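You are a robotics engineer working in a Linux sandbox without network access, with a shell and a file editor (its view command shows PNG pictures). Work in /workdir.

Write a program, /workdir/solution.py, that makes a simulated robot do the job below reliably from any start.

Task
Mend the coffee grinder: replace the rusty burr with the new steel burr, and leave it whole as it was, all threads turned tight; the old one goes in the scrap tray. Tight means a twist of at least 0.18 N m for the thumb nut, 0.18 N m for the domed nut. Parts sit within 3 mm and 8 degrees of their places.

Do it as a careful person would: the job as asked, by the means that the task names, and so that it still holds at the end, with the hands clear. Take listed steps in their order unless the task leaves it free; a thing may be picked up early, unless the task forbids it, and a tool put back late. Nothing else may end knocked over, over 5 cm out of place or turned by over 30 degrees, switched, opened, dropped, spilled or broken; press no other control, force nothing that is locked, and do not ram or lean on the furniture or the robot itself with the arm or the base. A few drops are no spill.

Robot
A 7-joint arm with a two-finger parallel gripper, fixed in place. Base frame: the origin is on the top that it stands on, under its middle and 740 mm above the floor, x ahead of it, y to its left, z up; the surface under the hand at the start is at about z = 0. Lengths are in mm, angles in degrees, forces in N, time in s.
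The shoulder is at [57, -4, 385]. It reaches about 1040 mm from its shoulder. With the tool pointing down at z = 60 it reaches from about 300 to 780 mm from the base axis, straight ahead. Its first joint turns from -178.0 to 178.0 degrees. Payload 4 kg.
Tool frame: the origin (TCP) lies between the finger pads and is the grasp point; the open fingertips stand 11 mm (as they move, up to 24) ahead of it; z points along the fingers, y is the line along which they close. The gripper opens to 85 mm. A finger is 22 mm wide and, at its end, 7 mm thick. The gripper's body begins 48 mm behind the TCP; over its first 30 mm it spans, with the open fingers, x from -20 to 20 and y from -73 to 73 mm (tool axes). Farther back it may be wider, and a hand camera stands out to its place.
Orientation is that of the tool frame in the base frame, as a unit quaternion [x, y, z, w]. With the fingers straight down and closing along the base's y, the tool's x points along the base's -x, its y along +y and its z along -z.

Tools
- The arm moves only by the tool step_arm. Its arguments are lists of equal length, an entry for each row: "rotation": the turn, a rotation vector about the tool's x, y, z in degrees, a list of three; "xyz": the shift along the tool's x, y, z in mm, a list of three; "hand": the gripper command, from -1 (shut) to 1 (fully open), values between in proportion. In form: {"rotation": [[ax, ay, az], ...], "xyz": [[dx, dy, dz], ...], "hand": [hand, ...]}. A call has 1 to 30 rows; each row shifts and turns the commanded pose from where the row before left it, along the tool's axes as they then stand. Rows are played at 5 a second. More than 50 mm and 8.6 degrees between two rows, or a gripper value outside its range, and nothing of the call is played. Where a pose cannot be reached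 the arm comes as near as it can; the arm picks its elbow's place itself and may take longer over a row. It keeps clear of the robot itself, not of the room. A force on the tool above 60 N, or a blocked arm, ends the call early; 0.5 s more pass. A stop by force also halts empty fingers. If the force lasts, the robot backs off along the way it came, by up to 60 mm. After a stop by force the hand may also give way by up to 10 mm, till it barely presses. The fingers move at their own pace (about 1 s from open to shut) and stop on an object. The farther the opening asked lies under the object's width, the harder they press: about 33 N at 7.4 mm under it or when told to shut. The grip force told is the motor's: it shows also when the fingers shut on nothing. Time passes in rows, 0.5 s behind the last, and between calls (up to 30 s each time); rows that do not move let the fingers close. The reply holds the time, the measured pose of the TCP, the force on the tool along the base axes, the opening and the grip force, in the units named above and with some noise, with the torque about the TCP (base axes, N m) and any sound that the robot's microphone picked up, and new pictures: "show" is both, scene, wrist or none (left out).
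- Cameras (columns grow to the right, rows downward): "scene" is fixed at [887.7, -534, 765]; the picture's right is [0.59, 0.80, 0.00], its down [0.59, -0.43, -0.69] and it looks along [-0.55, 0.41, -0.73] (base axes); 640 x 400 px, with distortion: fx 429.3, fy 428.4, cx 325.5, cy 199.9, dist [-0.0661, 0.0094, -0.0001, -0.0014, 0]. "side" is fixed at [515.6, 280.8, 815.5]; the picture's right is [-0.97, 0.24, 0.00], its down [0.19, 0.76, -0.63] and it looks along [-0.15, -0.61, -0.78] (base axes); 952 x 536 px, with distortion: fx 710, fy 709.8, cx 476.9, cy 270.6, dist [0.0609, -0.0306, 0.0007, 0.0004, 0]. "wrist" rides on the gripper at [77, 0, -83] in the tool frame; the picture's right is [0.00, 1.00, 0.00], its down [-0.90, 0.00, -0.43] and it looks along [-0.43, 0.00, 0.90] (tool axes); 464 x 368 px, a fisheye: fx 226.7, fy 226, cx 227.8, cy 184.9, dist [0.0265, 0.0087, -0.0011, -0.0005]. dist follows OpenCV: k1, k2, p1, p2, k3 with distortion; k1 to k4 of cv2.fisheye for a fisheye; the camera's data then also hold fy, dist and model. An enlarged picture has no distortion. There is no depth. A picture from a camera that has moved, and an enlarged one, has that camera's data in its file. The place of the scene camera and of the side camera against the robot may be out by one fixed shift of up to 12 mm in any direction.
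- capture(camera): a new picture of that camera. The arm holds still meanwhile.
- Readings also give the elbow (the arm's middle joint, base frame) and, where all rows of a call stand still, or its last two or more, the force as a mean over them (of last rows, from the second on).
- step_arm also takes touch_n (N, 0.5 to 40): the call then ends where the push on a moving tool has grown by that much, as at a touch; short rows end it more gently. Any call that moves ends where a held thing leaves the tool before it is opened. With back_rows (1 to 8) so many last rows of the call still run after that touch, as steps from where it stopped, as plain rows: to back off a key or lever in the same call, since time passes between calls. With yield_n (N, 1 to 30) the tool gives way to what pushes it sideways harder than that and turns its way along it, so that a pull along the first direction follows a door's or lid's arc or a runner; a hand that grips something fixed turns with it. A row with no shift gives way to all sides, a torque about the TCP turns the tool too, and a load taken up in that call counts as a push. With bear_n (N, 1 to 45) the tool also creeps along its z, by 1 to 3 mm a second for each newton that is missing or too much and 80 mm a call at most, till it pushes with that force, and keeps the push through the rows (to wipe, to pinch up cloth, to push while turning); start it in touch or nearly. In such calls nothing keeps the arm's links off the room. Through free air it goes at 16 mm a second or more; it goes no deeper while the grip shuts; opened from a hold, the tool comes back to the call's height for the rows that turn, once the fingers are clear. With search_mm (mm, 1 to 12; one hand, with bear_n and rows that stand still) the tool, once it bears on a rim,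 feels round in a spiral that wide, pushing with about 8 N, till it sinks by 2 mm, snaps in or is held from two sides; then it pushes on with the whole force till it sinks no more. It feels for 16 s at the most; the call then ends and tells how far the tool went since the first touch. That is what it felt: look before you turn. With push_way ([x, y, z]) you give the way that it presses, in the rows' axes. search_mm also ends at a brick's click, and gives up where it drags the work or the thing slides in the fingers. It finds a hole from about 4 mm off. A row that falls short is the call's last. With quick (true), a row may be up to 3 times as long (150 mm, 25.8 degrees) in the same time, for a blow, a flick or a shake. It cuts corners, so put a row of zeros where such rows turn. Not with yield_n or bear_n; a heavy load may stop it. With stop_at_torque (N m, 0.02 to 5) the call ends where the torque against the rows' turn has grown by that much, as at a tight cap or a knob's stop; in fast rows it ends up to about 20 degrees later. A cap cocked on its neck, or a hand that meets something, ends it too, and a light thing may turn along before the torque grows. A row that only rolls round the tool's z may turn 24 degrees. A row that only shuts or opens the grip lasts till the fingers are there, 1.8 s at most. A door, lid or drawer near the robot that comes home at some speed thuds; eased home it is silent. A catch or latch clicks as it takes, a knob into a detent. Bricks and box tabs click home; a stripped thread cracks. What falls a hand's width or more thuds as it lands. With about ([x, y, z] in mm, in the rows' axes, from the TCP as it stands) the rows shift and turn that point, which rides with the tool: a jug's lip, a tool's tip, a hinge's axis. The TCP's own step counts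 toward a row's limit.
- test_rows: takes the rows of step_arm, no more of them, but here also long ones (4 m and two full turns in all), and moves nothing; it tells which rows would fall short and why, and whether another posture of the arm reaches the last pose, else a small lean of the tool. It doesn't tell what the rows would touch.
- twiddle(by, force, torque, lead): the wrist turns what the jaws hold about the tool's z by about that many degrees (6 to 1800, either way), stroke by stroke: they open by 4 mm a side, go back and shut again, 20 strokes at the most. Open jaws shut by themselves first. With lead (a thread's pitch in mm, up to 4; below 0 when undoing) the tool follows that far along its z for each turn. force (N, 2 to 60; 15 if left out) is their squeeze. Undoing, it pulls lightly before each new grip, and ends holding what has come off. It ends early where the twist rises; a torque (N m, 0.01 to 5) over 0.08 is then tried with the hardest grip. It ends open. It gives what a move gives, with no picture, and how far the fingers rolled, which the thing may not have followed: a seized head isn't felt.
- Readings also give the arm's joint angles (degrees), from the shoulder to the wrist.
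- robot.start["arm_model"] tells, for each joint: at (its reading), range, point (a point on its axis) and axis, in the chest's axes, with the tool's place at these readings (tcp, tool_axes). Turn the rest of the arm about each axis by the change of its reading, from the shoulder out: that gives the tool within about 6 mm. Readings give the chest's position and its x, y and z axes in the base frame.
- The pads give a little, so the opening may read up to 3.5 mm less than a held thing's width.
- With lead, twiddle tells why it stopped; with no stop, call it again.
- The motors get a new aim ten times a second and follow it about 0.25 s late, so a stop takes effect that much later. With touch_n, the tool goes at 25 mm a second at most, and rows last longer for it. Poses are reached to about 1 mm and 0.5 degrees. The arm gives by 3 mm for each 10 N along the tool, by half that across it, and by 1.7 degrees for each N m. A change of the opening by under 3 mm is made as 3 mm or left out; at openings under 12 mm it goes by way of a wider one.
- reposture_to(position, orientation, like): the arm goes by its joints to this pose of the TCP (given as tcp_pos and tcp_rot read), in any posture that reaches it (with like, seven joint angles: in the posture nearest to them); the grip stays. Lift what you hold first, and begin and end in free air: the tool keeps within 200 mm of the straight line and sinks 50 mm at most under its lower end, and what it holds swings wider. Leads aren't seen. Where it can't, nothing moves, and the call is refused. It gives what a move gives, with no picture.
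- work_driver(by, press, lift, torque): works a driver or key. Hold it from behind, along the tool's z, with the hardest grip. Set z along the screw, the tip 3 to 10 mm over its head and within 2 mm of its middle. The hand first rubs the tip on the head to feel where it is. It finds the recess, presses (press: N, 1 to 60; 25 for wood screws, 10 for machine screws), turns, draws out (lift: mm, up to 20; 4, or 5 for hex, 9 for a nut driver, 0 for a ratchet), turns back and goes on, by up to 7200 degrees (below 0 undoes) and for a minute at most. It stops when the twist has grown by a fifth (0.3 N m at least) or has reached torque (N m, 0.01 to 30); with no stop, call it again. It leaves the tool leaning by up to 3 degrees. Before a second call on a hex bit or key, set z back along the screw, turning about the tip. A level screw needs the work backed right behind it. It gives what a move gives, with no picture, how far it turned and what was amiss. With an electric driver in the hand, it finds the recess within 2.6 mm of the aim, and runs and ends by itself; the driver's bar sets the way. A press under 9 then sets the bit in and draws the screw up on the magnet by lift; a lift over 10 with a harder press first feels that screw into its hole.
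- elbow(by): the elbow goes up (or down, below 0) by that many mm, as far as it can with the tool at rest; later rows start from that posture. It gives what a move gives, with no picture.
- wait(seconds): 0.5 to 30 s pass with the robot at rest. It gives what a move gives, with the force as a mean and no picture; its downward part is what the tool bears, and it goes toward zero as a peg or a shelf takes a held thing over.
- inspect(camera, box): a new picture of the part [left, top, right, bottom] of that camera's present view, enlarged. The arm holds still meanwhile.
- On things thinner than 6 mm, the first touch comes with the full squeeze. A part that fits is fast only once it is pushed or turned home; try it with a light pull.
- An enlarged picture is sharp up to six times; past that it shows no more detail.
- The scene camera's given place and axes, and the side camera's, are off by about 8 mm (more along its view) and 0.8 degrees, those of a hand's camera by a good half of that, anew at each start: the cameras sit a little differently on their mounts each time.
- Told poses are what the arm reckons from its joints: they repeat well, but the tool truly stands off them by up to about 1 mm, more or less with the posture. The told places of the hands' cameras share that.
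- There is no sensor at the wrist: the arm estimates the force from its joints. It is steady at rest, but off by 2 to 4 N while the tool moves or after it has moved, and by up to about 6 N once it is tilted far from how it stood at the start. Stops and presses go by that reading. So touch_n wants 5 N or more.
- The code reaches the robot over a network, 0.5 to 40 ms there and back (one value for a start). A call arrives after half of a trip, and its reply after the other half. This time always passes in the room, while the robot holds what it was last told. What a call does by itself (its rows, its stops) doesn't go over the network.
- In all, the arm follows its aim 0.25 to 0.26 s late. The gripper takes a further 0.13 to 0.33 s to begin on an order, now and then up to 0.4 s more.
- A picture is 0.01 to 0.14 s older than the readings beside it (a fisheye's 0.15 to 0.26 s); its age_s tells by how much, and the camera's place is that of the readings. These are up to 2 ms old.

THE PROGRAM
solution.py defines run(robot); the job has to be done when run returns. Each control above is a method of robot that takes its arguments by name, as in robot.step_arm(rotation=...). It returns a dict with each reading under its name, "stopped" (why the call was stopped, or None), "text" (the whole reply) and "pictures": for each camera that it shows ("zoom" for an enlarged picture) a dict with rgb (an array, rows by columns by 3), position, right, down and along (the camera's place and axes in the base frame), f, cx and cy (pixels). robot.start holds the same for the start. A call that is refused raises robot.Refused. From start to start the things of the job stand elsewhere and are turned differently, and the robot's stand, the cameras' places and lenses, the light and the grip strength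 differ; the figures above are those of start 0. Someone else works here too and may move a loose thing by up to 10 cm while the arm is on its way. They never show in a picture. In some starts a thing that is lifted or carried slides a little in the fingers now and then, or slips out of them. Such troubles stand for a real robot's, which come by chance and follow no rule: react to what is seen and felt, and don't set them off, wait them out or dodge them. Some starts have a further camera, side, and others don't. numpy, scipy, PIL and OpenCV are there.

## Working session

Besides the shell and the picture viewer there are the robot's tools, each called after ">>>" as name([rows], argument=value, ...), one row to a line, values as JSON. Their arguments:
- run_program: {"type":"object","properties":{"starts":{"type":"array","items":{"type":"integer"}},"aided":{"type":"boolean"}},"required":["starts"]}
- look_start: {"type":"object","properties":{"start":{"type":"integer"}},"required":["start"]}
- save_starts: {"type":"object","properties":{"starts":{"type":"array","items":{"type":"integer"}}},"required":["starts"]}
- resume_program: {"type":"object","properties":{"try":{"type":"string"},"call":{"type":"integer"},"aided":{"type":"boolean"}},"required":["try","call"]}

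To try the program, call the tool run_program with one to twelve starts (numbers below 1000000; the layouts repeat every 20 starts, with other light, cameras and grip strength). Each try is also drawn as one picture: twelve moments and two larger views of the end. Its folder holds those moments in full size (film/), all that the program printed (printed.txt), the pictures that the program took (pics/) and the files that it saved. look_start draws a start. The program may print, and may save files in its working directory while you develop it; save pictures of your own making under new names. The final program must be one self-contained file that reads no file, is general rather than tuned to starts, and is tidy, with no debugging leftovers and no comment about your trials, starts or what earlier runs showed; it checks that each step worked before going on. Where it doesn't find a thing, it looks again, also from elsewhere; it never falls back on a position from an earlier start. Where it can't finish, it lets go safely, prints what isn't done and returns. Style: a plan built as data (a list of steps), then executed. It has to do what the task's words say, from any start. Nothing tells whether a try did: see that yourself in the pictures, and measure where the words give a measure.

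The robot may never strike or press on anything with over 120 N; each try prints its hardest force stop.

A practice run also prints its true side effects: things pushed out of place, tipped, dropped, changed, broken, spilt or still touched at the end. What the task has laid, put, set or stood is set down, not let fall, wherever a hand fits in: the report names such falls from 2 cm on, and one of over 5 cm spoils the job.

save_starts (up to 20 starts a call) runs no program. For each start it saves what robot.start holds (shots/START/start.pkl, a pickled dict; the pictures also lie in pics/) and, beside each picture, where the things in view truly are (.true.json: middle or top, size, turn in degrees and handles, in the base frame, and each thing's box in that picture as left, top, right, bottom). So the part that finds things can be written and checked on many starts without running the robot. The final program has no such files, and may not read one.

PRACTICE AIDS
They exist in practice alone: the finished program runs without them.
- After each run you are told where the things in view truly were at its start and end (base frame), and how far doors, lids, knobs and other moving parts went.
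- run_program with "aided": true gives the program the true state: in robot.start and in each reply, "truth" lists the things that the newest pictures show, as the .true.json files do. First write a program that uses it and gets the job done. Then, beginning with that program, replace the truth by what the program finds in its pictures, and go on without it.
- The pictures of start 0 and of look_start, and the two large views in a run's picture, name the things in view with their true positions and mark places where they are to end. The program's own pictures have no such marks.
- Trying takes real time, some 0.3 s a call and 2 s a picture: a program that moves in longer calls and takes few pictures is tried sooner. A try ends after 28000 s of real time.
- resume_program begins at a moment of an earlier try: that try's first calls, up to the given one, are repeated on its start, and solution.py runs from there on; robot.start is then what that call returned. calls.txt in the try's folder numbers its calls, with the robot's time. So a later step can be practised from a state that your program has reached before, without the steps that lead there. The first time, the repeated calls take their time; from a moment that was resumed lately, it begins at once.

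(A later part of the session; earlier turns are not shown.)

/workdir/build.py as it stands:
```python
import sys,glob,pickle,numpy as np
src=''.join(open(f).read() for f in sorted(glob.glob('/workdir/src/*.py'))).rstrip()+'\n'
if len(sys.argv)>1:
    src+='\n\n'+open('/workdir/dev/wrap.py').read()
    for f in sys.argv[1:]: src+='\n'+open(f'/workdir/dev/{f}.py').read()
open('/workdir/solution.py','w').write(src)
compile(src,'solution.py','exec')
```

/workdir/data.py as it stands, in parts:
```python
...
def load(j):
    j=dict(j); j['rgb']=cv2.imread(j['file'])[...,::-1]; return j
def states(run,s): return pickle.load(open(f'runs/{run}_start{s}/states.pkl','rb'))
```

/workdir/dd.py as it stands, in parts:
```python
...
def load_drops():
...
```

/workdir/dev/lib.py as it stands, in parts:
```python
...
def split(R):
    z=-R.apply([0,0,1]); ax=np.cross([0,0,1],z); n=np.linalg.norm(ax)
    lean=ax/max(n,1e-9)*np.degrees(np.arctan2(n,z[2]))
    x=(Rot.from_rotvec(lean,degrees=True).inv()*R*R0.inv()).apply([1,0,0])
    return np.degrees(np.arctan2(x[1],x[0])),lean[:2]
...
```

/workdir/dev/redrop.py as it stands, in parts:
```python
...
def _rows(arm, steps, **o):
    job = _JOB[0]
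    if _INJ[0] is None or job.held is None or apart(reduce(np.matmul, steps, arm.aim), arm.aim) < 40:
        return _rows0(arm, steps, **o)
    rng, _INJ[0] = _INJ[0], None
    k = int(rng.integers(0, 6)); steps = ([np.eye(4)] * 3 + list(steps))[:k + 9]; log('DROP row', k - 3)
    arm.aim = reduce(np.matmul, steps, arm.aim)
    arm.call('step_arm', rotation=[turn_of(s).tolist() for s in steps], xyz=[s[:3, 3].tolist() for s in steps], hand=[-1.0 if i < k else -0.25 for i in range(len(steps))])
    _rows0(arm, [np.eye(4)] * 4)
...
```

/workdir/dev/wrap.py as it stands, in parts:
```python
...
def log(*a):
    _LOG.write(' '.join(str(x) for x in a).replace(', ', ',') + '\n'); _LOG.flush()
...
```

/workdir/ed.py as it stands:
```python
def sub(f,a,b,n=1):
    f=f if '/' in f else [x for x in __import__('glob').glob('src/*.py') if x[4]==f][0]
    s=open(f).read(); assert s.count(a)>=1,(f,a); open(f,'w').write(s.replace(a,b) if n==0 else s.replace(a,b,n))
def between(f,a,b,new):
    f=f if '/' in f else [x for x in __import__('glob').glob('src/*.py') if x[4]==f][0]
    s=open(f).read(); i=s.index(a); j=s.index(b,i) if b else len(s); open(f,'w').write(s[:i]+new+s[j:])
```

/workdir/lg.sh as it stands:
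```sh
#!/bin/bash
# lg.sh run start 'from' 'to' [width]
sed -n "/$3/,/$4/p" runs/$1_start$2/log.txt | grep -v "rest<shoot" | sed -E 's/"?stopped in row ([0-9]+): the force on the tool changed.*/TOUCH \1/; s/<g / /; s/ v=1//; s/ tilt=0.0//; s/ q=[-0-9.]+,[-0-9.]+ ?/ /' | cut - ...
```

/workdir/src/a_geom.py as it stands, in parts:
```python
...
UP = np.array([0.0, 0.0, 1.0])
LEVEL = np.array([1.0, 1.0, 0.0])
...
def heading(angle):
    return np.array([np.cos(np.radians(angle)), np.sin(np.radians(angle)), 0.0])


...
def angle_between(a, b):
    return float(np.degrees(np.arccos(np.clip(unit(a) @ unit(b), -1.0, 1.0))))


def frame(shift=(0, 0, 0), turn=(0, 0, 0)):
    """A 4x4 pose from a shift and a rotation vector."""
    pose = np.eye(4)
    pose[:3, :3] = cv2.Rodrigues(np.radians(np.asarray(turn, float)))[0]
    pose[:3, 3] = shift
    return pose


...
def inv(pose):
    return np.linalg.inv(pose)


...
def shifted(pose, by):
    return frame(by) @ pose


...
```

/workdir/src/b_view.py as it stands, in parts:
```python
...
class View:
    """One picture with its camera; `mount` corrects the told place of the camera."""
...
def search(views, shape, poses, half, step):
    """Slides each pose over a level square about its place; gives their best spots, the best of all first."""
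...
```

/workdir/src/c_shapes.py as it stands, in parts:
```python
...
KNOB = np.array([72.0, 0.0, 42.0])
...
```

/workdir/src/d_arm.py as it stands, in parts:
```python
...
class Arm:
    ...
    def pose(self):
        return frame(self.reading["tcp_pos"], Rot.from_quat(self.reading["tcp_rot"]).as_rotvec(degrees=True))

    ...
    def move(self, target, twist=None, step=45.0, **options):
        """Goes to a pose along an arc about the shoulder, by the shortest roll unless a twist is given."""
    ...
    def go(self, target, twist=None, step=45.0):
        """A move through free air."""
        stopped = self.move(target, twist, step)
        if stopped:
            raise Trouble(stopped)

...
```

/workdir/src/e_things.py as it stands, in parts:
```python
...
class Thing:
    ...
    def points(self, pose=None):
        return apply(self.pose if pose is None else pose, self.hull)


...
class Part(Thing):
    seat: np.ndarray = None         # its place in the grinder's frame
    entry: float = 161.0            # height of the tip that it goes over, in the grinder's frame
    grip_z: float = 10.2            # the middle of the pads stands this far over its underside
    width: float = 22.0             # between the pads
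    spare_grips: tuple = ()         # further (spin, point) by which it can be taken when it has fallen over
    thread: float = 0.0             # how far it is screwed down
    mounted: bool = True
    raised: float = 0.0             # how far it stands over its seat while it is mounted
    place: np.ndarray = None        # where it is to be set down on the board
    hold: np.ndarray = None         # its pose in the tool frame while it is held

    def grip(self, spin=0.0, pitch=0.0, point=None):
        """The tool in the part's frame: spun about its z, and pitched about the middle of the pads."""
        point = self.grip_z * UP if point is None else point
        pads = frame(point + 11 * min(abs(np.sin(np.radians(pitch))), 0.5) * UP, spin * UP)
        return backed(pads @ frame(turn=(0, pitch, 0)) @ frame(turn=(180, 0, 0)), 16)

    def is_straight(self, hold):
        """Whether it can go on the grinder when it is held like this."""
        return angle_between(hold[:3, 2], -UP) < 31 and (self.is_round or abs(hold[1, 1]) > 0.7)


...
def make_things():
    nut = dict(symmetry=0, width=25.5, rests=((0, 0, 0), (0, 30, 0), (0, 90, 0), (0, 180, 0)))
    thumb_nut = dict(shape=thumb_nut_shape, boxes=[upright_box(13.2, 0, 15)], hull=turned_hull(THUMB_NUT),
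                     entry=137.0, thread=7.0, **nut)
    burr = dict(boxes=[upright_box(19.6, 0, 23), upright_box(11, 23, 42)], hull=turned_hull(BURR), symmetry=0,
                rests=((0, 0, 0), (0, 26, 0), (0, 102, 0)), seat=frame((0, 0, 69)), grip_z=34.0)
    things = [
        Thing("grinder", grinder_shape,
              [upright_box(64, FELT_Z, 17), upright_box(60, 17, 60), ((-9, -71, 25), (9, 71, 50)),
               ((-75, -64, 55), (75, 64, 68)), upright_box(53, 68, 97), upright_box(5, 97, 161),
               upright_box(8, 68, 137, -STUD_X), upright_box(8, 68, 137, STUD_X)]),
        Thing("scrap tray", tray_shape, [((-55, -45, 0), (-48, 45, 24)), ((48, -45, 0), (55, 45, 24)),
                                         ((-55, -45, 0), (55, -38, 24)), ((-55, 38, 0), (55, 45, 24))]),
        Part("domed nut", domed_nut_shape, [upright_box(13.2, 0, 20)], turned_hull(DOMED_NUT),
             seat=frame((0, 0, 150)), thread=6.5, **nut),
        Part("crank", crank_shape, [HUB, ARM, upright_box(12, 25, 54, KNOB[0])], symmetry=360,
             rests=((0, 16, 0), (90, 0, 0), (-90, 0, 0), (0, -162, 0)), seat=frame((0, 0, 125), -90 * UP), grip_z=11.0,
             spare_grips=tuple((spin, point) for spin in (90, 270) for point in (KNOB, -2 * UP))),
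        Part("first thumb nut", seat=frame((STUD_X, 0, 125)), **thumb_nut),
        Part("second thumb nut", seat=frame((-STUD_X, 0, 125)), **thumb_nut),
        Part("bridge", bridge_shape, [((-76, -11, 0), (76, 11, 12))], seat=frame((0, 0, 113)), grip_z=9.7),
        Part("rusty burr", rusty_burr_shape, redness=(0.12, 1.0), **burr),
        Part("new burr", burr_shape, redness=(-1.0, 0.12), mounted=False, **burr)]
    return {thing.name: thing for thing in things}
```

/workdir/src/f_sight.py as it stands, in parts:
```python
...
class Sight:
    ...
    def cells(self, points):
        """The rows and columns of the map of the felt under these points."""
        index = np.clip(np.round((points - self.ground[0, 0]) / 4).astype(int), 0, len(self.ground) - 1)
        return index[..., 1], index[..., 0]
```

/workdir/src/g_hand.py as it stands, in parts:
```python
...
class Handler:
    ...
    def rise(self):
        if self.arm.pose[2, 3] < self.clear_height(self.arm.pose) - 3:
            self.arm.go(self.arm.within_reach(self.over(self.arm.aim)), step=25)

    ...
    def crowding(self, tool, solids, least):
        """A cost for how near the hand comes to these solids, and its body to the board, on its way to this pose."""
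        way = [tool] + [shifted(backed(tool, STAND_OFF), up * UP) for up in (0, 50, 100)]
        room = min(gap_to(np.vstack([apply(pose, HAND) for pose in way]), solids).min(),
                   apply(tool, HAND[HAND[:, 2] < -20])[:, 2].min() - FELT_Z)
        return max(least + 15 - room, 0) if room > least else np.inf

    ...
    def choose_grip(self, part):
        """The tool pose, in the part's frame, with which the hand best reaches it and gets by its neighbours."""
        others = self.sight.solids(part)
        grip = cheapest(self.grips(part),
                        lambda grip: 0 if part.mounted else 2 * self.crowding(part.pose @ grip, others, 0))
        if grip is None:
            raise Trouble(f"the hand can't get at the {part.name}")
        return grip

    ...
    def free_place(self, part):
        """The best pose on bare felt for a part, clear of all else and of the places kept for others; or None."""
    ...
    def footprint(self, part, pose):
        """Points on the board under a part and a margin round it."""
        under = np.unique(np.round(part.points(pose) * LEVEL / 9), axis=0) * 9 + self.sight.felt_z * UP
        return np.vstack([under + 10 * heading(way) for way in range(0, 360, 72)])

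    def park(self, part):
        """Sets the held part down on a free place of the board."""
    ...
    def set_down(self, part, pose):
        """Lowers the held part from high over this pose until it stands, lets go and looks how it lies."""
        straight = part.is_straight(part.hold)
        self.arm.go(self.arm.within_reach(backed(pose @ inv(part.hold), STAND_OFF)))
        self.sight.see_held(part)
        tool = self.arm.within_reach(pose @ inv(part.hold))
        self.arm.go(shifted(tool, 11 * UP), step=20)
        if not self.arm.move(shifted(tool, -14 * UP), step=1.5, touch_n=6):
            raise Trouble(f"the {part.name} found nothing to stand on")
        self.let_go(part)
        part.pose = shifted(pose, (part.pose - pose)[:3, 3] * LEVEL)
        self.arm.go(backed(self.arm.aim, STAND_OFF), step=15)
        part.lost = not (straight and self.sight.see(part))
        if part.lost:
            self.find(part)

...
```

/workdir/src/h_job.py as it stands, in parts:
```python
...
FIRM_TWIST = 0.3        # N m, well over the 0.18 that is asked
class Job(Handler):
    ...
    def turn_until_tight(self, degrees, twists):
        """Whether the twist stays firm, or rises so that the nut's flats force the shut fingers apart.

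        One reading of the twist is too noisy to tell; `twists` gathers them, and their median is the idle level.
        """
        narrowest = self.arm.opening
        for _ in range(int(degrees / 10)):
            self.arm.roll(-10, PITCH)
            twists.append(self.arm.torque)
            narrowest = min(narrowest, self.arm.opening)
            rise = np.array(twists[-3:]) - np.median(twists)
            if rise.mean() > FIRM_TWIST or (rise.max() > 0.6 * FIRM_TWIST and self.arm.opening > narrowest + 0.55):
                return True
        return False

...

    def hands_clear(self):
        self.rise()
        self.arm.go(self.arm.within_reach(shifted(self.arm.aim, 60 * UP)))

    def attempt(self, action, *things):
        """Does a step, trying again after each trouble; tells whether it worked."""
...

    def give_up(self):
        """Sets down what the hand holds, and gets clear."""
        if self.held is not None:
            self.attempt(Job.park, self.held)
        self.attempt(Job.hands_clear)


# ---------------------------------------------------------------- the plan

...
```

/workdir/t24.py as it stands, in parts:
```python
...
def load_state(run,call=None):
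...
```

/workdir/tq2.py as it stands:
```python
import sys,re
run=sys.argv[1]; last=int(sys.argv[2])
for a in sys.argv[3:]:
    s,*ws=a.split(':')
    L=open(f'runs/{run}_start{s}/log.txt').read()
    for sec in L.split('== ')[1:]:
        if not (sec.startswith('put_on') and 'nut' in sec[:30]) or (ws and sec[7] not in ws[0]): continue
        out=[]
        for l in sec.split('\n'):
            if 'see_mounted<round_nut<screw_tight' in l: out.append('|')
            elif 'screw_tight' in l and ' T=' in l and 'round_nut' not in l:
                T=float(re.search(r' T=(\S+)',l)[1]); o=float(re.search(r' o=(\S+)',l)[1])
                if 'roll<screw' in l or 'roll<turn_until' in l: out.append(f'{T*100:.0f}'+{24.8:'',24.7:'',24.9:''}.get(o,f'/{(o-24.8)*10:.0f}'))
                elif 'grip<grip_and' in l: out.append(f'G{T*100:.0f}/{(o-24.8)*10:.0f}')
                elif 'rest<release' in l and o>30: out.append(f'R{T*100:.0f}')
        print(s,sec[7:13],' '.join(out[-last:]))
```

```bash
cd /workdir && cat > tq3.py <<'EOF'
import sys,re,glob,numpy as np
for d in sorted(glob.glob(f'runs/{sys.argv[1]}_start*')):
    L=open(d+'/log.txt').read(); row=[]
    for sec in L.split('== ')[1:]:
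        if not (sec.startswith('put_on') and 'nut' in sec[:30]): continue
        T=[];O=[];turn=0;q=None
        for l in sec.split('\n'):
            m=re.search(r' T=(\S+) o=(\S+) q=\S+,(\S+)',l)
            if not m: continue
            if 'roll<screw' in l or 'roll<turn_until' in l:
                T.append(float(m[1])); O.append(float(m[2])); turn+=q-float(m[3])
            q=float(m[3])
        if T: row.append(f"{turn/360:.2f}t "+' '.join(f'{(t-np.median(T))*100:.0f}' for t in T[-4:])+f' +{O[-1]-min(O[-6:]):.1f}')
    print(d[-3:].strip('t'),' | '.join(row))
EOF
python3 tq3.py 020; ./lg.sh 020 51 "== take_off first" "!!" 170 | tail -12
cat > t25.py <<'EOF'
from t24 import *
S=pickle.load(open('runs/020_start51/states.pkl','rb')); ks=list(S)
ims=[]
for k in (ks[3],ks[4]):
    H=load_state('020_start51',k); p=H.things['first thumb nut']
    im=cv2.cvtColor(H.sight.bare.astype(np.uint8)*160,cv2.COLOR_GRAY2BGR)
    for t in H.things.values():
        im[H.sight.cells(t.points())]=(0,0,255)
        if getattr(t,'place',None) is not None: im[H.sight.cells(t.points(t.place))]=(0,255,0)
    if p.hold is not None:
        tool=p.pose@inv(p.hold); H.arm.reading=dict(tcp_pos=tool[:3,3],tcp_rot=Rot.from_matrix(tool[:3,:3]).as_quat())
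        P=H.free_place(p); print(P)
        if P is not None:
            c=H.sight.cells(H.footprint(p,P)); print(H.sight.bare[c].mean()); im[c]=(255,0,0)
    ims.append(cv2.resize(im[::-1],None,fx=2.5,fy=2.5,interpolation=0))
cv2.imwrite('v/a.png',np.hstack(ims))
EOF
python3 t25.py
```

```text
36 4.31t 14 31 39 31 +0.7 | 3.98t 13 12 31 52 +0.0 | 4.13t 15 36 36 35 +0.7
37 4.57t 10 26 40 28 +0.6 | 4.18t 8 18 29 54 +0.3 | 4.41t 9 10 27 11 +0.6
38 5.37t 14 11 41 42 +0.0 | 4.79t 15 18 39 38 +0.0 | 5.08t 18 15 39 65 +0.4
39 4.36t 11 13 37 19 +0.7 | 4.11t -4 19 37 21 +1.2 | 4.17t -4 14 37 54 +0.4
40 4.51t -5 47 16 18 +0.7 | 4.24t -10 7 34 57 +0.0 | 4.38t -1 35 45 37 +0.4
41 4.79t 1 29 56 63 +0.3 | 5.42t 21 4 40 56 +0.3 | 5.16t 10 17 34 45 +0.0
42 5.20t 4 27 46 23 +1.2 | 4.70t 9 12 39 43 +0.0 | 4.96t 8 13 21 33 +0.8
43 4.87t 6 24 40 42 +0.8 | 4.52t 6 18 42 39 +0.8 | 4.71t 12 23 32 36 +0.8
48 4.48t 15 11 36 45 +0.4 | 4.20t -7 25 33 40 +0.0 | 4.47t -12 33 35 25 +0.8
49 5.13t 13 26 44 51 +0.4 | 4.79t 17 30 43 45 +0.8 | 5.02t -5 11 45 34 +0.8
50 4.09t 24 -6 43 52 +0.9 | 4.42t 1 30 40 30 +0.9 | 4.28t 6 6 33 20 +0.9
51 
377 t=518.0 go<travel<park n=1  p=[324.6,590.5,208.0] h=9.8 l=[-0.0,-0.0] F=[0.9,0.7,-1.2] T=0.17 o=25.6 
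380 t=520.1 go<travel<park n=1  p=[324.5,590.8,208.2] h=9.8 l=[0.0,-0.1] F=[1.1,0.2,-1.3] T=0.14 o=25.6 
383 t=522.1 go<travel<park n=1  p=[324.5,590.8,208.2] h=9.8 l=[0.0,-0.1] F=[1.1,0.3,-1.4] T=0.15 o=25.6 
!! Trouble('there is no free place for the first thumb nut') park < take_off < g
== take_off first thumb nut call 385
386 t=524.2 go<travel<park n=1  p=[325.8,590.3,207.9] h=9.8 l=[-0.0,-0.0] F=[0.5,0.7,-1.1] T=0.21 o=25.6 
389 t=526.3 go<travel<park n=1  p=[325.8,590.3,207.9] h=9.8 l=[0.0,-0.1] F=[0.3,0.8,-1.0] T=0.21 o=25.6 
392 t=528.4 go<travel<park n=1  p=[324.4,590.7,208.6] h=9.8 l=[0.0,-0.1] F=[-0.1,1.2,-1.2] T=0.16 o=25.6 
395 t=530.4 go<travel<park n=1  p=[324.5,590.6,208.4] h=9.8 l=[0.0,-0.1] F=[-0.2,1.2,-1.5] T=0.17 o=25.6 
398 t=532.5 go<travel<park n=1  p=[324.5,590.6,208.4] h=9.8 l=[0.0,-0.1] F=[-0.2,1.0,-1.4] T=0.15 o=25.6 
401 t=534.6 go<travel<park n=1  p=[325.2,590.2,208.3] h=9.6 l=[-0.0,0.3] F=[0.8,0.4,-1.6] T=0.0 o=25.6 
!! Trouble('there is no free place for the first thumb nut') park < take_off < g
[0, 53, 162, 188, 313, 331, 349, 367, 385, 512]
[0, 53, 162, 188, 313, 331, 349, 367, 385, 512]
[[-9.63943977e-01  2.66105258e-01  0.00000000e+00  3.24370030e+02]
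 [-2.66105258e-01 -9.63943977e-01  0.00000000e+00  5.90454045e+02]
 [ 0.00000000e+00  0.00000000e+00  1.00000000e+00  8.97231517e+00]
 [ 0.00000000e+00  0.00000000e+00  0.00000000e+00  1.00000000e+00]]
0.88
```

View /workdir/v/a.png

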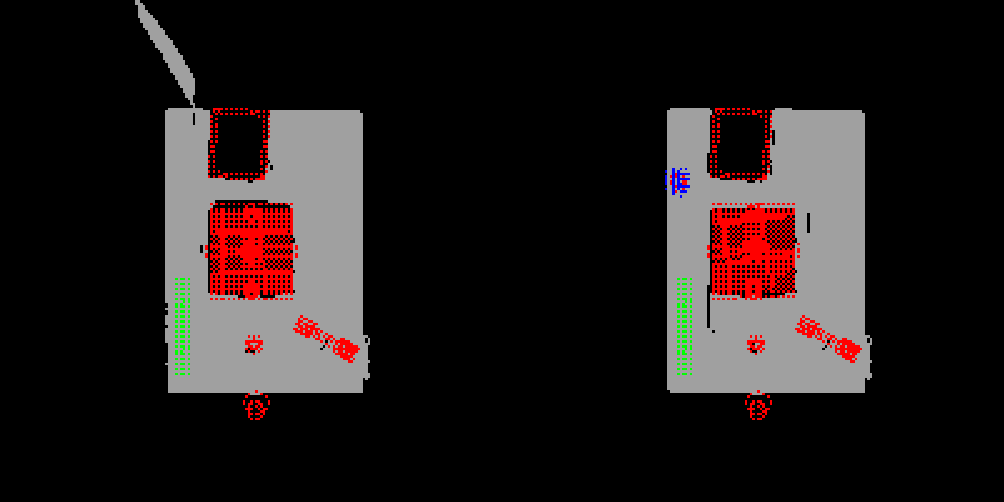

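```bash
cd /workdir && cat > /tmp/e3.py <<'EOF'
from ed import *
between('g',"    def footprint","    def park",'''    def footprint(self, part, pose):
        """Points on the board under a part and a margin round it."""
        under = np.unique(np.round((part.points(pose) - pose[:3, 3]) * LEVEL / 8), axis=0) * 8 + pose[:3, 3]
        return np.vstack([under + 10 * heading(way) for way in range(0, 360, 60)])

''')
EOF
PYTHONPATH=/workdir python3 /tmp/e3.py
cat > tq3.py <<'EOF'
import sys,re,glob,numpy as np
for d in sorted(glob.glob(f'runs/{sys.argv[1]}_start*')):
    L=open(d+'/log.txt').read(); row=[]
    for sec in L.split('== ')[1:]:
        if not (sec.startswith('put_on') and 'nut' in sec[:30]): continue
        T=[];O=[];turn=0;h=None
        for l in sec.split('\n'):
            m=re.search(r' h=(\S+) .* T=(\S+) o=(\S+) ',l)
            if not m: continue
            if 'roll<screw' in l or 'roll<turn_until' in l:
                T.append(float(m[2])); O.append(float(m[3])); turn+=(h-float(m[1])+20)%360-20
            h=float(m[1])
        if T: row.append(f"{turn:.0f}° "+' '.join(f'{(t-np.median(T))*100:.0f}' for t in T[-4:])+f' +{O[-1]-min(O[-6:]):.1f}')
    print(d[-3:].strip('t'),' | '.join(row))
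EOF
python3 tq3.py 020; python3 tq2.py 020 16 37:d 40:f
```

```text
36 2209° 14 31 39 31 +0.7 | 2199° 13 12 31 52 +0.0 | 2199° 15 36 36 35 +0.7
37 2218° 10 26 40 28 +0.6 | 2191° 8 18 29 54 +0.3 | 2193° 9 10 27 11 +0.6
38 2196° 14 11 41 42 +0.0 | 2182° 15 18 39 38 +0.0 | 2198° 18 15 39 65 +0.4
39 2204° 11 13 37 19 +0.7 | 2224° -4 19 37 21 +1.2 | 2201° -4 14 37 54 +0.4
40 2233° -5 47 16 18 +0.7 | 2199° -10 7 34 57 +0.0 | 2215° -1 35 45 37 +0.4
41 2191° 1 29 56 63 +0.3 | 2200° 21 4 40 56 +0.3 | 2181° 10 17 34 45 +0.0
42 2216° 4 27 46 23 +1.2 | 2195° 9 12 39 43 +0.0 | 2202° 8 13 21 33 +0.8
43 2209° 6 24 40 42 +0.8 | 2211° 6 18 42 39 +0.8 | 2203° 12 23 32 36 +0.8
48 2208° 15 11 36 45 +0.4 | 2197° -7 25 33 40 +0.0 | 2213° -12 33 35 25 +0.8
49 2198° 13 26 44 51 +0.4 | 2214° 17 30 43 45 +0.8 | 2227° -5 11 45 34 +0.8
50 2214° 24 -6 43 52 +0.9 | 2205° 1 30 40 30 +0.9 | 2196° 6 6 33 20 +0.9
51 
37 domed  2/13 6/13 0/13 0/13 | G-11/7 8/7 -2/7 -7/7 -5/7 1/7 -13/7 9/7 10/7 27/7 11/13
40 first  | G22/8 29/8 44/8 17/8 26/8 12/8 40/8 59/8 54/8 58/8 53/12 24/5 76/5 45/8 47/12
```

```bash
cd /workdir && cat > /tmp/e4.py <<'EOF'
from ed import *
sub('h',"(rise.max() > 0.6 * FIRM_TWIST and","(rise.max() > FIRM_TWIST and")
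EOF
PYTHONPATH=/workdir python3 /tmp/e4.py
cat > t26.py <<'EOF'
from dd import *
def load(run):
    out=[]
    for f in sorted(glob.glob(f'runs/{run}_start*/drops.pkl')):
        for r in pickle.load(open(f,'rb')):
            if r['truth'] is None or not r['views']: continue
            r['f']=f; r['v']=[]
            for d in r['views']:
                v=View.__new__(View); v.rgb=cv2.imdecode(d['jpg'],1)[...,::-1].astype(np.float32)
                for k in ('told','pose','focal','centre','model','dist'): setattr(v,k,d[k])
                v.blocks=[]; v.tool=d['tool']; v.opening=d['opening']; r['v'].append(v)
            out.append(r)
    return out
if __name__=='__main__':
    D=load('019'); ims=[cv2.resize(r['v'][k].rgb[...,::-1].astype(np.uint8),(330,330)) for r in D for k in (1,5)]
    E=load_drops(); ims+=[cv2.resize(E[56]['v'][2].rgb[...,::-1].astype(np.uint8),(330,330))]
    F=pickle.load(open('runs/018_start34/fits.pkl','rb')); ims.append(cv2.resize(cv2.imdecode(F[128],1),(330,330)))
    cv2.imwrite('v/a.png',np.vstack([np.hstack(ims[:4]),np.hstack(ims[4:8])]))
EOF
python3 t26.py
```

```text
(no output)
```

View /workdir/v/a.png

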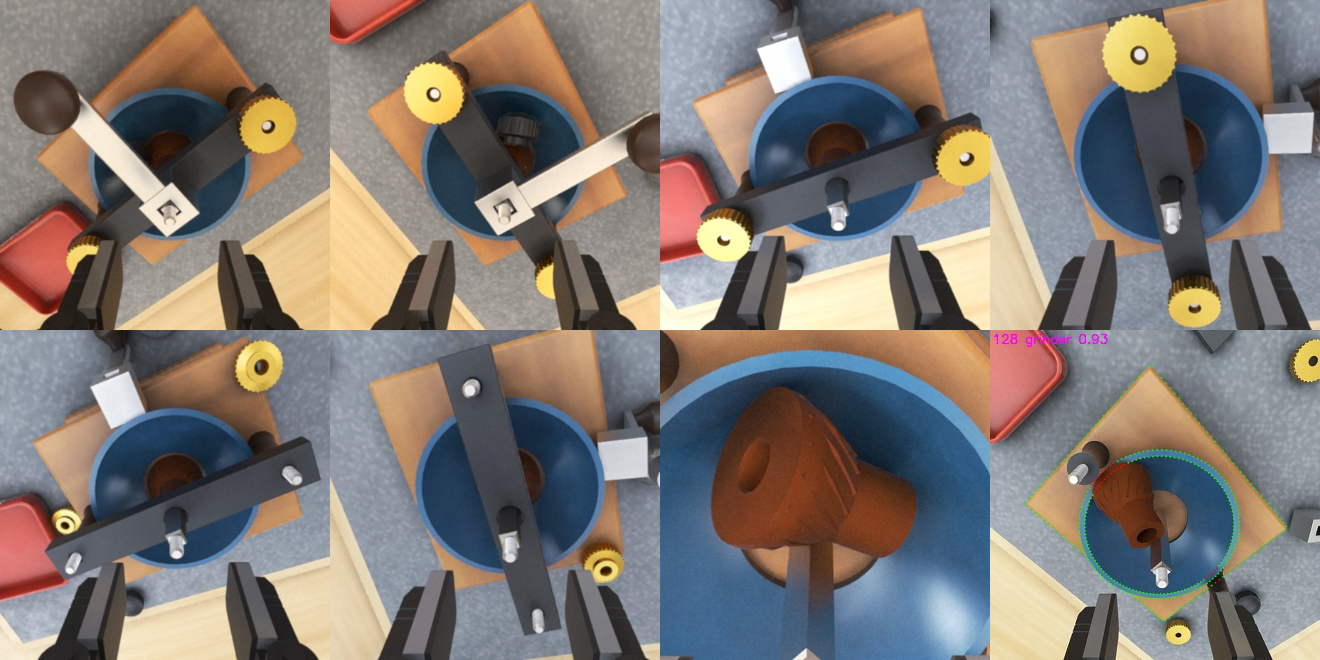

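```bash
cd /workdir && python3 - <<'EOF'
import glob,re
for d in sorted(glob.glob('runs/01[68]_start*')+glob.glob('runs/020_start*')):
    L=open(d+'/log.txt').read(); out=[]
    for sec in L.split('== ')[2:]:
        if 'exam' in sec or '!!' in sec: out.append(sec.split(' call')[0]+(' FIND' if 'exam' in sec else '')+(' '+re.search(r"!! Trouble\(.(.{0,28})",sec)[1] if '!!' in sec else ''))
    if out: print(d[5:],list(dict.fromkeys(out))[:4])
EOF
grep -h "exam" runs/020_start*/log.txt | awk '{print}' | grep -E "\] 3 " | cut -c1-100 | head -40
```

```text
016_start20 ['put_on new burr the new burr did not sit rig']
016_start21 ['take_off bridge the bridge slipped out of th', 'take_off bridge FIND the bridge is nowhere to be ']
016_start22 ['take_off second thumb nut the second thumb nut is not ']
016_start24 ['scrap rusty burr the rusty burr slipped out o']
016_start25 ['put_on second thumb nut FIND']
016_start26 ['take_off first thumb nut the first thumb nut slipped ']
016_start27 ['put_on new burr the new burr slipped out of ', 'put_on new burr FIND']
016_start28 ['put_on new burr FIND', 'put_on first thumb nut the first thumb nut slipped ', 'put_on first thumb nut FIND']
016_start29 ['put_on bridge the bridge slipped out of th', 'put_on bridge FIND', 'put_on second thumb nut the second thumb nut slipped', 'put_on second thumb nut FIND the second thumb nut slipped']
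016_start30 ['put_on domed nut FIND']
018_start32 ['put_on first thumb nut FIND']
018_start34 ['scrap rusty burr the rusty burr slipped out o', 'scrap rusty burr FIND the rusty burr is nowhere to']
020_start36 ['put_on new burr FIND']
020_start39 ['put_on second thumb nut FIND']
020_start40 ['take_off domed nut the domed nut slipped out of', 'take_off domed nut FIND']
020_start48 ['put_on second thumb nut FIND']
020_start51 ['take_off first thumb nut there is no free place for t']
   exam scrap tray [601.0,-70.0] 3 0.86 ([603.0,-75.0,22.0],0)
   exam new burr [300.0,-30.0] 3 0.94 ([301.0,-31.0,31.0],0)
   exam new burr [332.0,-73.0] 3 0.95 ([332.0,-73.0,31.0],0)
   exam scrap tray [647.0,-175.0] 3 0.79 ([651.0,-176.0,21.0],0)
   exam new burr [282.0,-208.0] 3 0.77 ([284.0,-208.0,30.0],0)
   exam scrap tray [446.0,636.0] 3 0.92 ([446.0,639.0,22.0],0)
   exam new burr [391.0,287.0] 3 0.8 ([391.0,288.0,31.0],0)
   exam scrap tray [599.0,-125.0] 3 0.81 ([603.0,-125.0,21.0],0)
   exam new burr [221.0,-220.0] 3 0.82 ([222.0,-220.0,31.0],0)
   exam second thumb nut [460.0,-252.0] 3 0.87 ([460.0,-251.0,18.0],0)
   exam scrap tray [651.0,-175.0] 3 0.78 ([654.0,-175.0,21.0],4)
   exam new burr [359.0,-217.0] 3 0.63 ([360.0,-217.0,29.0],0)
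   exam domed nut [340.0,-184.0] 3 0.63 ([340.0,-183.0,16.0],0)
   exam scrap tray [547.0,56.0] 3 0.94 ([547.0,54.0,14.0],0)
   exam new burr [742.0,-226.0] 3 0.79 ([741.0,-225.0,30.0],0)
   exam scrap tray [758.0,157.0] 3 0.89 ([761.0,161.0,22.0],0)
   exam new burr [506.0,-93.0] 3 0.8 ([506.0,-93.0,31.0],0)
   exam scrap tray [425.0,547.0] 3 0.91 ([426.0,552.0,16.0],0)
   exam new burr [480.0,149.0] 3 0.78 ([479.0,151.0,31.0],0)
   exam scrap tray [648.0,-174.0] 3 0.8 ([651.0,-175.0,20.0],0)
   exam new burr [249.0,-260.0] 3 0.8 ([250.0,-259.0,31.0],0)
   exam second thumb nut [289.0,-76.0] 3 0.69 ([290.0,-76.0,18.0],1)
   exam scrap tray [758.0,156.0] 3 0.87 ([761.0,159.0,14.0],0)
   exam new burr [586.0,-76.0] 3 0.84 ([586.0,-76.0,29.0],0)
   exam scrap tray [326.0,-490.0] 3 0.87 ([328.0,-492.0,21.0],2)
   exam new burr [1.0,-268.0] 3 0.86 ([2.0,-268.0,30.0],0)
   exam scrap tray [425.0,647.0] 3 0.87 ([425.0,651.0,21.0],0)
   exam new burr [453.0,235.0] 3 0.78 ([452.0,233.0,26.0],26)
```

```bash
cd /workdir && cat > /tmp/e5.py <<'EOF'
from ed import *
sub('g','''        self.arm.go(shifted(tool, 11 * UP), step=20)
        if not self.arm.move(shifted(tool, -14 * UP), step=1.5, touch_n=6):''','''        self.arm.go(shifted(tool, 16 * UP), step=20)
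        if not self.arm.move(shifted(tool, -18 * UP), step=1.5, touch_n=6):''')
sub('g',"self.crowding(part.pose @ grip, others, 0))","self.crowding(part.pose @ grip, others, -3))")
sub('e','''        return angle_between(hold[:3, 2], -UP) < 31 and (self.is_round or abs(hold[1, 1]) > 0.7)''',
'''        squarely = self.is_round or (abs(hold[1, 1]) > 0.7 and abs(hold[0, 3]) < 25)
        return squarely and angle_between(hold[:3, 2], -UP) < 31''')
sub('e','''seat=frame((0, 0, 113)), grip_z=9.7),''','''seat=frame((0, 0, 113)), grip_z=9.7,
             rests=((0, 0, 0), (90, 0, 0)),
             spare_grips=tuple(product((0, 180), [np.array([x, 0, 9.7]) for x in (-50, 50)]))),''')
sub('e',"spare_grips=tuple((spin, point) for spin in (90, 270) for point in (KNOB, -2 * UP))),","spare_grips=tuple(product((90, 270), (KNOB, -2 * UP)))),")
sub('e',"             rests=((0, 0, 0), (90, 0, 0)),\n","")
sub('e',"# further (spin, point) by which it can be taken when it has fallen over","# further (spin, point) by which it can be taken when it lies awkwardly")
between('h',"    def give_up","# ----------------------------------------------------------------  the plan".replace("  the"," the"),'''    def give_up(self):
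        """Sets down what the hand holds, and gets clear."""
        self.attempt(Job.empty_hand)
        self.attempt(Job.hands_clear)


''')
sub('h','''    def hands_clear(self):''','''    def empty_hand(self):
        if self.held is not None:
            self.park(self.held)

    def hands_clear(self):''')
sub('dev/redrop.py',"k = int(rng.integers(0, 6))","k = int(rng.integers(3, 7))")
EOF
PYTHONPATH=/workdir python3 /tmp/e5.py; python3 build.py redrop
```

```text
(no output)
```

>>> run_program(starts=[1,2,3,4,5,11], aided=true)

```text
start 1: the program ran to its end; ended at 1073 s after 562 calls; force stops 0; side effects: none; picture: runs/021_start1/film.png
truly, at the start (base frame, mm): new steel burr middle [741.0, -225.0, 30.0], turned 171.0 degrees; bridge bar middle [682.0, -53.0, 119.0], turned 135.0 degrees; grinder crank middle [708.0, -27.0, 150.0], turned 135.0 degrees; thumb nut middle [726.0, -97.0, 132.0], turned 135.0 degrees; thumb nut middle [639.0, -9.0, 132.0], turned 135.0 degrees; domed nut middle [682.0, -53.0, 160.0], turned 135.0 degrees; rusty burr middle [682.0, -53.0, 90.0], turned 135.0 degrees; mend scrap top [547.0, 54.0, 13.0], turned 131.0 degrees; yellow t-shirt middle [306.0, 208.0, 22.0], its own corners (two of the hem, then the upper outer ends) [[325.0, 259.0, 3.0], [308.0, 200.0, 2.0], [239.0, 228.0, 1.0], [419.0, 157.0, 1.0]], the middle of its top edge [299.0, 150.0, 2.0], 22% lying open; scrap tray middle [547.0, 54.0, 21.0], turned 131.0 degrees
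truly, at the end (base frame, mm): new steel burr middle [743.0, -226.0, 30.0], turned 163.0 degrees; bridge bar middle [682.0, -53.0, 119.0], turned 135.0 degrees; grinder crank middle [789.0, -8.0, 21.0], turned 120.0 degrees; thumb nut middle [726.0, -97.0, 132.0], turned 135.0 degrees; thumb nut middle [639.0, -10.0, 132.0], turned 135.0 degrees; domed nut middle [666.0, -119.0, 79.0], turned 1.0 degrees; rusty burr middle [682.0, -53.0, 90.0], turned 135.0 degrees; mend scrap top [548.0, 56.0, 13.0], turned 131.0 degrees; blue coffee grinder middle [682.0, -53.0, 85.0], turned 135.0 degrees; grey project board middle [697.0, -39.0, 5.0], turned 135.0 degrees; scrap tray middle [548.0, 56.0, 21.0], turned 131.0 degrees
237 domed  off [-35,58,79]T0 is nowhere to be seen 53s
435 crank off [27,-107,21]T90 see90|there is no free place|see64|there is no free place|see64|there is no free place 526s
Trouble: there is no free place for the crank.
Trouble: there is no free place for the crank.
Trouble: there is no free place for the crank.
557 new bu on [-166,80,30]T0 see0|fingers met something|see0|fingers met something|see0|fingers met something 30s

start 2: the program ran to its end; ended at 959 s after 447 calls; force stops 0; side effects: none; picture: runs/021_start2/film.png
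truly, at the start (base frame, mm): new steel burr middle [506.0, -93.0, 30.0], turned 79.0 degrees; bridge bar middle [654.0, 25.0, 119.0], turned 45.0 degrees; grinder crank middle [680.0, -1.0, 150.0], turned 45.0 degrees; thumb nut middle [610.0, -19.0, 132.0], turned 45.0 degrees; thumb nut middle [698.0, 69.0, 132.0], turned 45.0 degrees; domed nut middle [654.0, 25.0, 160.0], turned 45.0 degrees; rusty burr middle [654.0, 25.0, 90.0], turned 45.0 degrees; mend scrap top [761.0, 161.0, 13.0], turned 41.0 degrees
truly, at the end (base frame, mm): new steel burr middle [506.0, -93.0, 30.0], turned 79.0 degrees; bridge bar middle [654.0, 25.0, 119.0], turned 45.0 degrees; grinder crank middle [511.0, 4.0, 21.0], turned -108.0 degrees; thumb nut middle [610.0, -19.0, 132.0], turned 45.0 degrees; thumb nut middle [698.0, 69.0, 133.0], turned -92.0 degrees; domed nut middle [716.0, 246.0, 19.0], turned 173.0 degrees; rusty burr middle [654.0, 25.0, 90.0], turned 45.0 degrees; mend scrap top [764.0, 161.0, 13.0], turned 41.0 degrees; blue coffee grinder middle [654.0, 25.0, 85.0], turned 45.0 degrees; grey project board middle [668.0, 11.0, 5.0], turned 45.0 degrees; scrap tray middle [764.0, 161.0, 21.0], turned 41.0 degrees; yellow t-shirt middle [915.0, 401.0, 22.0], its own corners (two of the hem, then the upper outer ends) [[966.0, 382.0, 3.0], [907.0, 400.0, 2.0], [935.0, 468.0, 1.0], [864.0, 289.0, 1.0]], the middle of its top edge [857.0, 409.0, 2.0], 22% lying open
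255 domed  off [158,261,10]T0 see0|slipped out of finger|see0|OK T0 106s
416 crank off [-77,-126,20]T90 see90|arm fell short of a po|arm fell short of a po|arm fell short of a po 533s
ows([inv(a) @ b for a, b in zip(poses, poses[1:])], **options)
           ~~~~~~~~~^^^^^^^^^^^^^^^^^^^^^^^^^^^^^^^^^^^^^^^^^^^^^^^^^^^^^^^^^^^
  File "solution.py", line 1718, in _rows
    return _rows0(arm, steps, **o)
  File "solution.py", line 614, in rows
    stopped = self.call("step_arm", rotation=[turn_of(step).tolist() for step in batch],
                        xyz=[step[:3, 3].tolist() for step in batch], hand=[self.hand] * len(batch), **options)
  File "solution.py", line 606, in call
    raise Trouble("the arm fell short of a pose")
<run_path>.Trouble: the arm fell short of a pose

start 3: the program ran to its end; ended at 2273 s after 1489 calls; force stops 0; side effects: mend burr old was dropped, not set down; mend crank was dropped, not set down; mend burr was dropped, not set down; mend bridge was dropped, not set down; picture: runs/021_start3/film.png
truly, at the start (base frame, mm): new steel burr middle [479.0, 151.0, 30.0], turned 28.0 degrees; bridge bar middle [445.0, 380.0, 119.0], turned 90.0 degrees; grinder crank middle [482.0, 380.0, 150.0], turned 90.0 degrees; thumb nut middle [445.0, 318.0, 132.0], turned 90.0 degrees; thumb nut middle [445.0, 442.0, 132.0], turned 90.0 degrees; domed nut middle [445.0, 380.0, 160.0], turned 90.0 degrees; rusty burr middle [445.0, 380.0, 90.0], turned 90.0 degrees; mend scrap top [425.0, 552.0, 13.0], turned 86.0 degrees; blue coffee grinder middle [445.0, 380.0, 85.0], turned 90.0 degrees
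truly, at the end (base frame, mm): new steel burr middle [485.0, 201.0, 30.0], turned 42.0 degrees; bridge bar middle [332.0, 305.0, 15.0], turned 89.0 degrees; grinder crank middle [595.0, 232.0, 26.0], turned 0.0 degrees; thumb nut middle [549.0, 186.0, 21.0], turned 91.0 degrees; thumb nut middle [575.0, 531.0, 17.0], turned -15.0 degrees; domed nut middle [458.0, 301.0, 21.0], turned -48.0 degrees; rusty burr middle [435.0, 532.0, 28.0], turned -33.0 degrees; mend scrap top [425.0, 553.0, 13.0], turned 86.0 degrees; blue coffee grinder middle [444.0, 381.0, 85.0], turned 90.0 degrees; grey project board middle [465.0, 381.0, 5.0], turned 90.0 degrees; scrap tray middle [425.0, 553.0, 21.0], turned 86.0 degrees
218 domed  off [-85,81,19]T0 see5|OK T0 67s
416 crank off [-9,-174,17]T75 see76|OK T16 595s
585 first  off [99,-59,18]T0 see0|OK T0 61s
804 second off [-148,-74,17]T180 see180|OK T90 127s
879 bridge off [-98,85,16]T180 see0|OK T180 57s
954 rusty  off [152,10,29]T102 see102|fingers met something|see102|fingers met something|see102|fingers met something 62s
1074 new bu on [-124,-45,30]T0 see0|OK T0 65s
1150 bridge on [-76,112,15]T180 see0|fingers met something|see0|fingers met something|see0|fingers met something 62s
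1363 first  on [-193,-106,21]T90 see180|OK T90 193s
1441 crank on [-77,-96,26]T16 see16|OK T16 80s
1485 domed  on [-79,-14,21]T17 see30|hand can't get at 23s

start 4: the program ran to its end; ended at 2384 s after 1347 calls; force stops 0; side effects: mend bridge was dropped, not set down; mend crank was dropped, not set down; mend burr was dropped, not set down; picture: runs/021_start4/film.png
truly, at the start (base frame, mm): new steel burr middle [538.0, -187.0, 30.0], turned -167.0 degrees; bridge bar middle [654.0, 25.0, 119.0], turned 45.0 degrees; grinder crank middle [680.0, -1.0, 150.0], turned 45.0 degrees; thumb nut middle [610.0, -19.0, 132.0], turned 45.0 degrees; thumb nut middle [698.0, 69.0, 132.0], turned 45.0 degrees; domed nut middle [654.0, 25.0, 160.0], turned 45.0 degrees; rusty burr middle [654.0, 25.0, 90.0], turned 45.0 degrees; mend scrap top [761.0, 161.0, 13.0], turned 41.0 degrees; blue coffee grinder middle [654.0, 25.0, 85.0], turned 45.0 degrees
truly, at the end (base frame, mm): new steel burr middle [586.0, -109.0, 30.0], turned -140.0 degrees; bridge bar middle [527.0, 39.0, 15.0], turned 51.0 degrees; grinder crank middle [614.0, -184.0, 26.0], turned 60.0 degrees; thumb nut middle [485.0, -85.0, 17.0], turned -56.0 degrees; thumb nut middle [740.0, 29.0, 77.0], turned -113.0 degrees; domed nut middle [553.0, -77.0, 21.0], turned 136.0 degrees; rusty burr middle [745.0, -75.0, 30.0], turned 29.0 degrees; mend scrap top [761.0, 161.0, 13.0], turned 41.0 degrees; blue coffee grinder middle [654.0, 25.0, 85.0], turned 45.0 degrees; grey project board middle [668.0, 11.0, 5.0], turned 45.0 degrees; scrap tray middle [761.0, 161.0, 21.0], turned 41.0 degrees
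271 domed  off [-153,-54,19]T180 see180|fingers met something|see90|fingers met something|see90|fingers met something 146s
569 crank off [-63,-162,20]T89 see90|OK T16 830s
772 first  off [65,-58,77]T180 see90|hand can't get at 86s
940 second off [-168,23,17]T0 see0|OK T0 56s
1017 bridge off [-90,109,15]T0 see0|OK T0 61s
1071 new bu on [-168,-61,30]T0 see0|OK T0 33s
1148 bridge on [-81,99,15]T0 see0|fingers met something|see0|fingers met something|see0|fingers met something 67s
1347 crank on [-93,-99,21]T90 see90|fingers met something|see16|fingers met something|see16|OK T16 308s

start 5: the program ran to its end; ended at 1630 s after 1134 calls; force stops 0; side effects: none; picture: runs/021_start5/film.png
truly, at the start (base frame, mm): new steel burr middle [358.0, 326.0, 30.0], turned 90.0 degrees; bridge bar middle [445.0, 480.0, 119.0], turned 90.0 degrees; grinder crank middle [482.0, 480.0, 150.0], turned 90.0 degrees; thumb nut middle [445.0, 418.0, 132.0], turned 90.0 degrees; thumb nut middle [445.0, 542.0, 132.0], turned 90.0 degrees; domed nut middle [445.0, 480.0, 160.0], turned 90.0 degrees; rusty burr middle [445.0, 480.0, 90.0], turned 90.0 degrees; mend scrap top [425.0, 652.0, 13.0], turned 86.0 degrees
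truly, at the end (base frame, mm): new steel burr middle [424.0, 496.0, 110.0], turned 108.0 degrees; bridge bar middle [395.0, 347.0, 48.0], turned 111.0 degrees; grinder crank middle [615.0, 406.0, 17.0], turned -118.0 degrees; thumb nut middle [605.0, 300.0, 17.0], turned -47.0 degrees; thumb nut middle [493.0, 489.0, 105.0], turned -61.0 degrees; domed nut middle [445.0, 479.0, 166.0], turned -144.0 degrees; rusty burr middle [445.0, 479.0, 90.0], turned 91.0 degrees; mend scrap top [425.0, 651.0, 13.0], turned 86.0 degrees; blue coffee grinder middle [445.0, 479.0, 85.0], turned 91.0 degrees; grey project board middle [465.0, 479.0, 5.0], turned 90.0 degrees; scrap tray middle [425.0, 651.0, 21.0], turned 86.0 degrees
348 domed  off [65,101,19]T180 see180|OK T46 233s
449 crank off [-80,-171,17]T75 see81|fingers met something|see76|fingers met something|see75|slipped out of finger 210s
674 first  off [9,-48,105]T0 see90|hand can't get at 102s
845 second off [-129,-89,18]T0 see0|OK T0 60s
bridge off no drop
new bu on no drop
domed  on no drop

start 11: the program ran to its end; ended at 5603 s after 2437 calls; force stops 0; side effects: mend crank on the floor; mend burr old was dropped, not set down; mend bridge was dropped, not set down; mend crank was dropped, not set down; mend burr was dropped, not set down; picture: runs/021_start11/film.png
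truly, at the start (base frame, mm): new steel burr middle [453.0, 230.0, 27.0], turned -103.0 degrees; bridge bar middle [445.0, 480.0, 119.0], turned 90.0 degrees; grinder crank middle [482.0, 480.0, 150.0], turned 90.0 degrees; thumb nut middle [445.0, 418.0, 132.0], turned 90.0 degrees; thumb nut middle [445.0, 542.0, 132.0], turned 90.0 degrees; domed nut middle [445.0, 480.0, 160.0], turned 90.0 degrees; rusty burr middle [445.0, 480.0, 90.0], turned 90.0 degrees; mend scrap top [425.0, 652.0, 13.0], turned 86.0 degrees; blue coffee grinder middle [445.0, 480.0, 85.0], turned 90.0 degrees
truly, at the end (base frame, mm): new steel burr middle [586.0, 402.0, 30.0], turned -99.0 degrees; bridge bar middle [329.0, 372.0, 15.0], turned 88.0 degrees; grinder crank middle [630.0, 166.0, -728.0], turned -25.0 degrees; thumb nut middle [501.0, 291.0, 17.0], turned -20.0 degrees; thumb nut middle [335.0, 584.0, 17.0], turned 4.0 degrees; domed nut middle [405.0, 335.0, 19.0], turned 167.0 degrees; rusty burr middle [402.0, 567.0, 29.0], turned 12.0 degrees; mend scrap top [425.0, 652.0, 13.0], turned 86.0 degrees; blue coffee grinder middle [445.0, 484.0, 85.0], turned 87.0 degrees; grey project board middle [465.0, 480.0, 5.0], turned 90.0 degrees; scrap tray middle [425.0, 652.0, 21.0], turned 86.0 degrees
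249 domed  off [-55,80,19]T0 see0|fingers met something|see0|fingers met something|see0|OK T0 100s
1190 crank off [-316,-181,-728]T90 see90|could not be taken|see90|hand can't get at 3636s
1390 first  off [182,-156,17]T0 see0|OK T0 111s
1602 second off [-155,-35,18]T0 see0|slipped out of finger|see0|OK T0 122s
1681 bridge off [-77,90,15]T180 see0|OK T180 63s
1766 rusty  off [81,45,29]T87 is nowhere to be seen 60s
1923 new bu on [-264,45,21]T0 see0|slipped out of finger|see0|OK T0 109s
2014 bridge on [-75,89,15]T0 see0|fingers met something|see0|OK T0 86s
2150 first  on [181,-80,17]T180 see180|OK T0 132s
2437 domed  on [-150,31,19]T180 see180|slipped out of finger|see180|OK T0 322s
```

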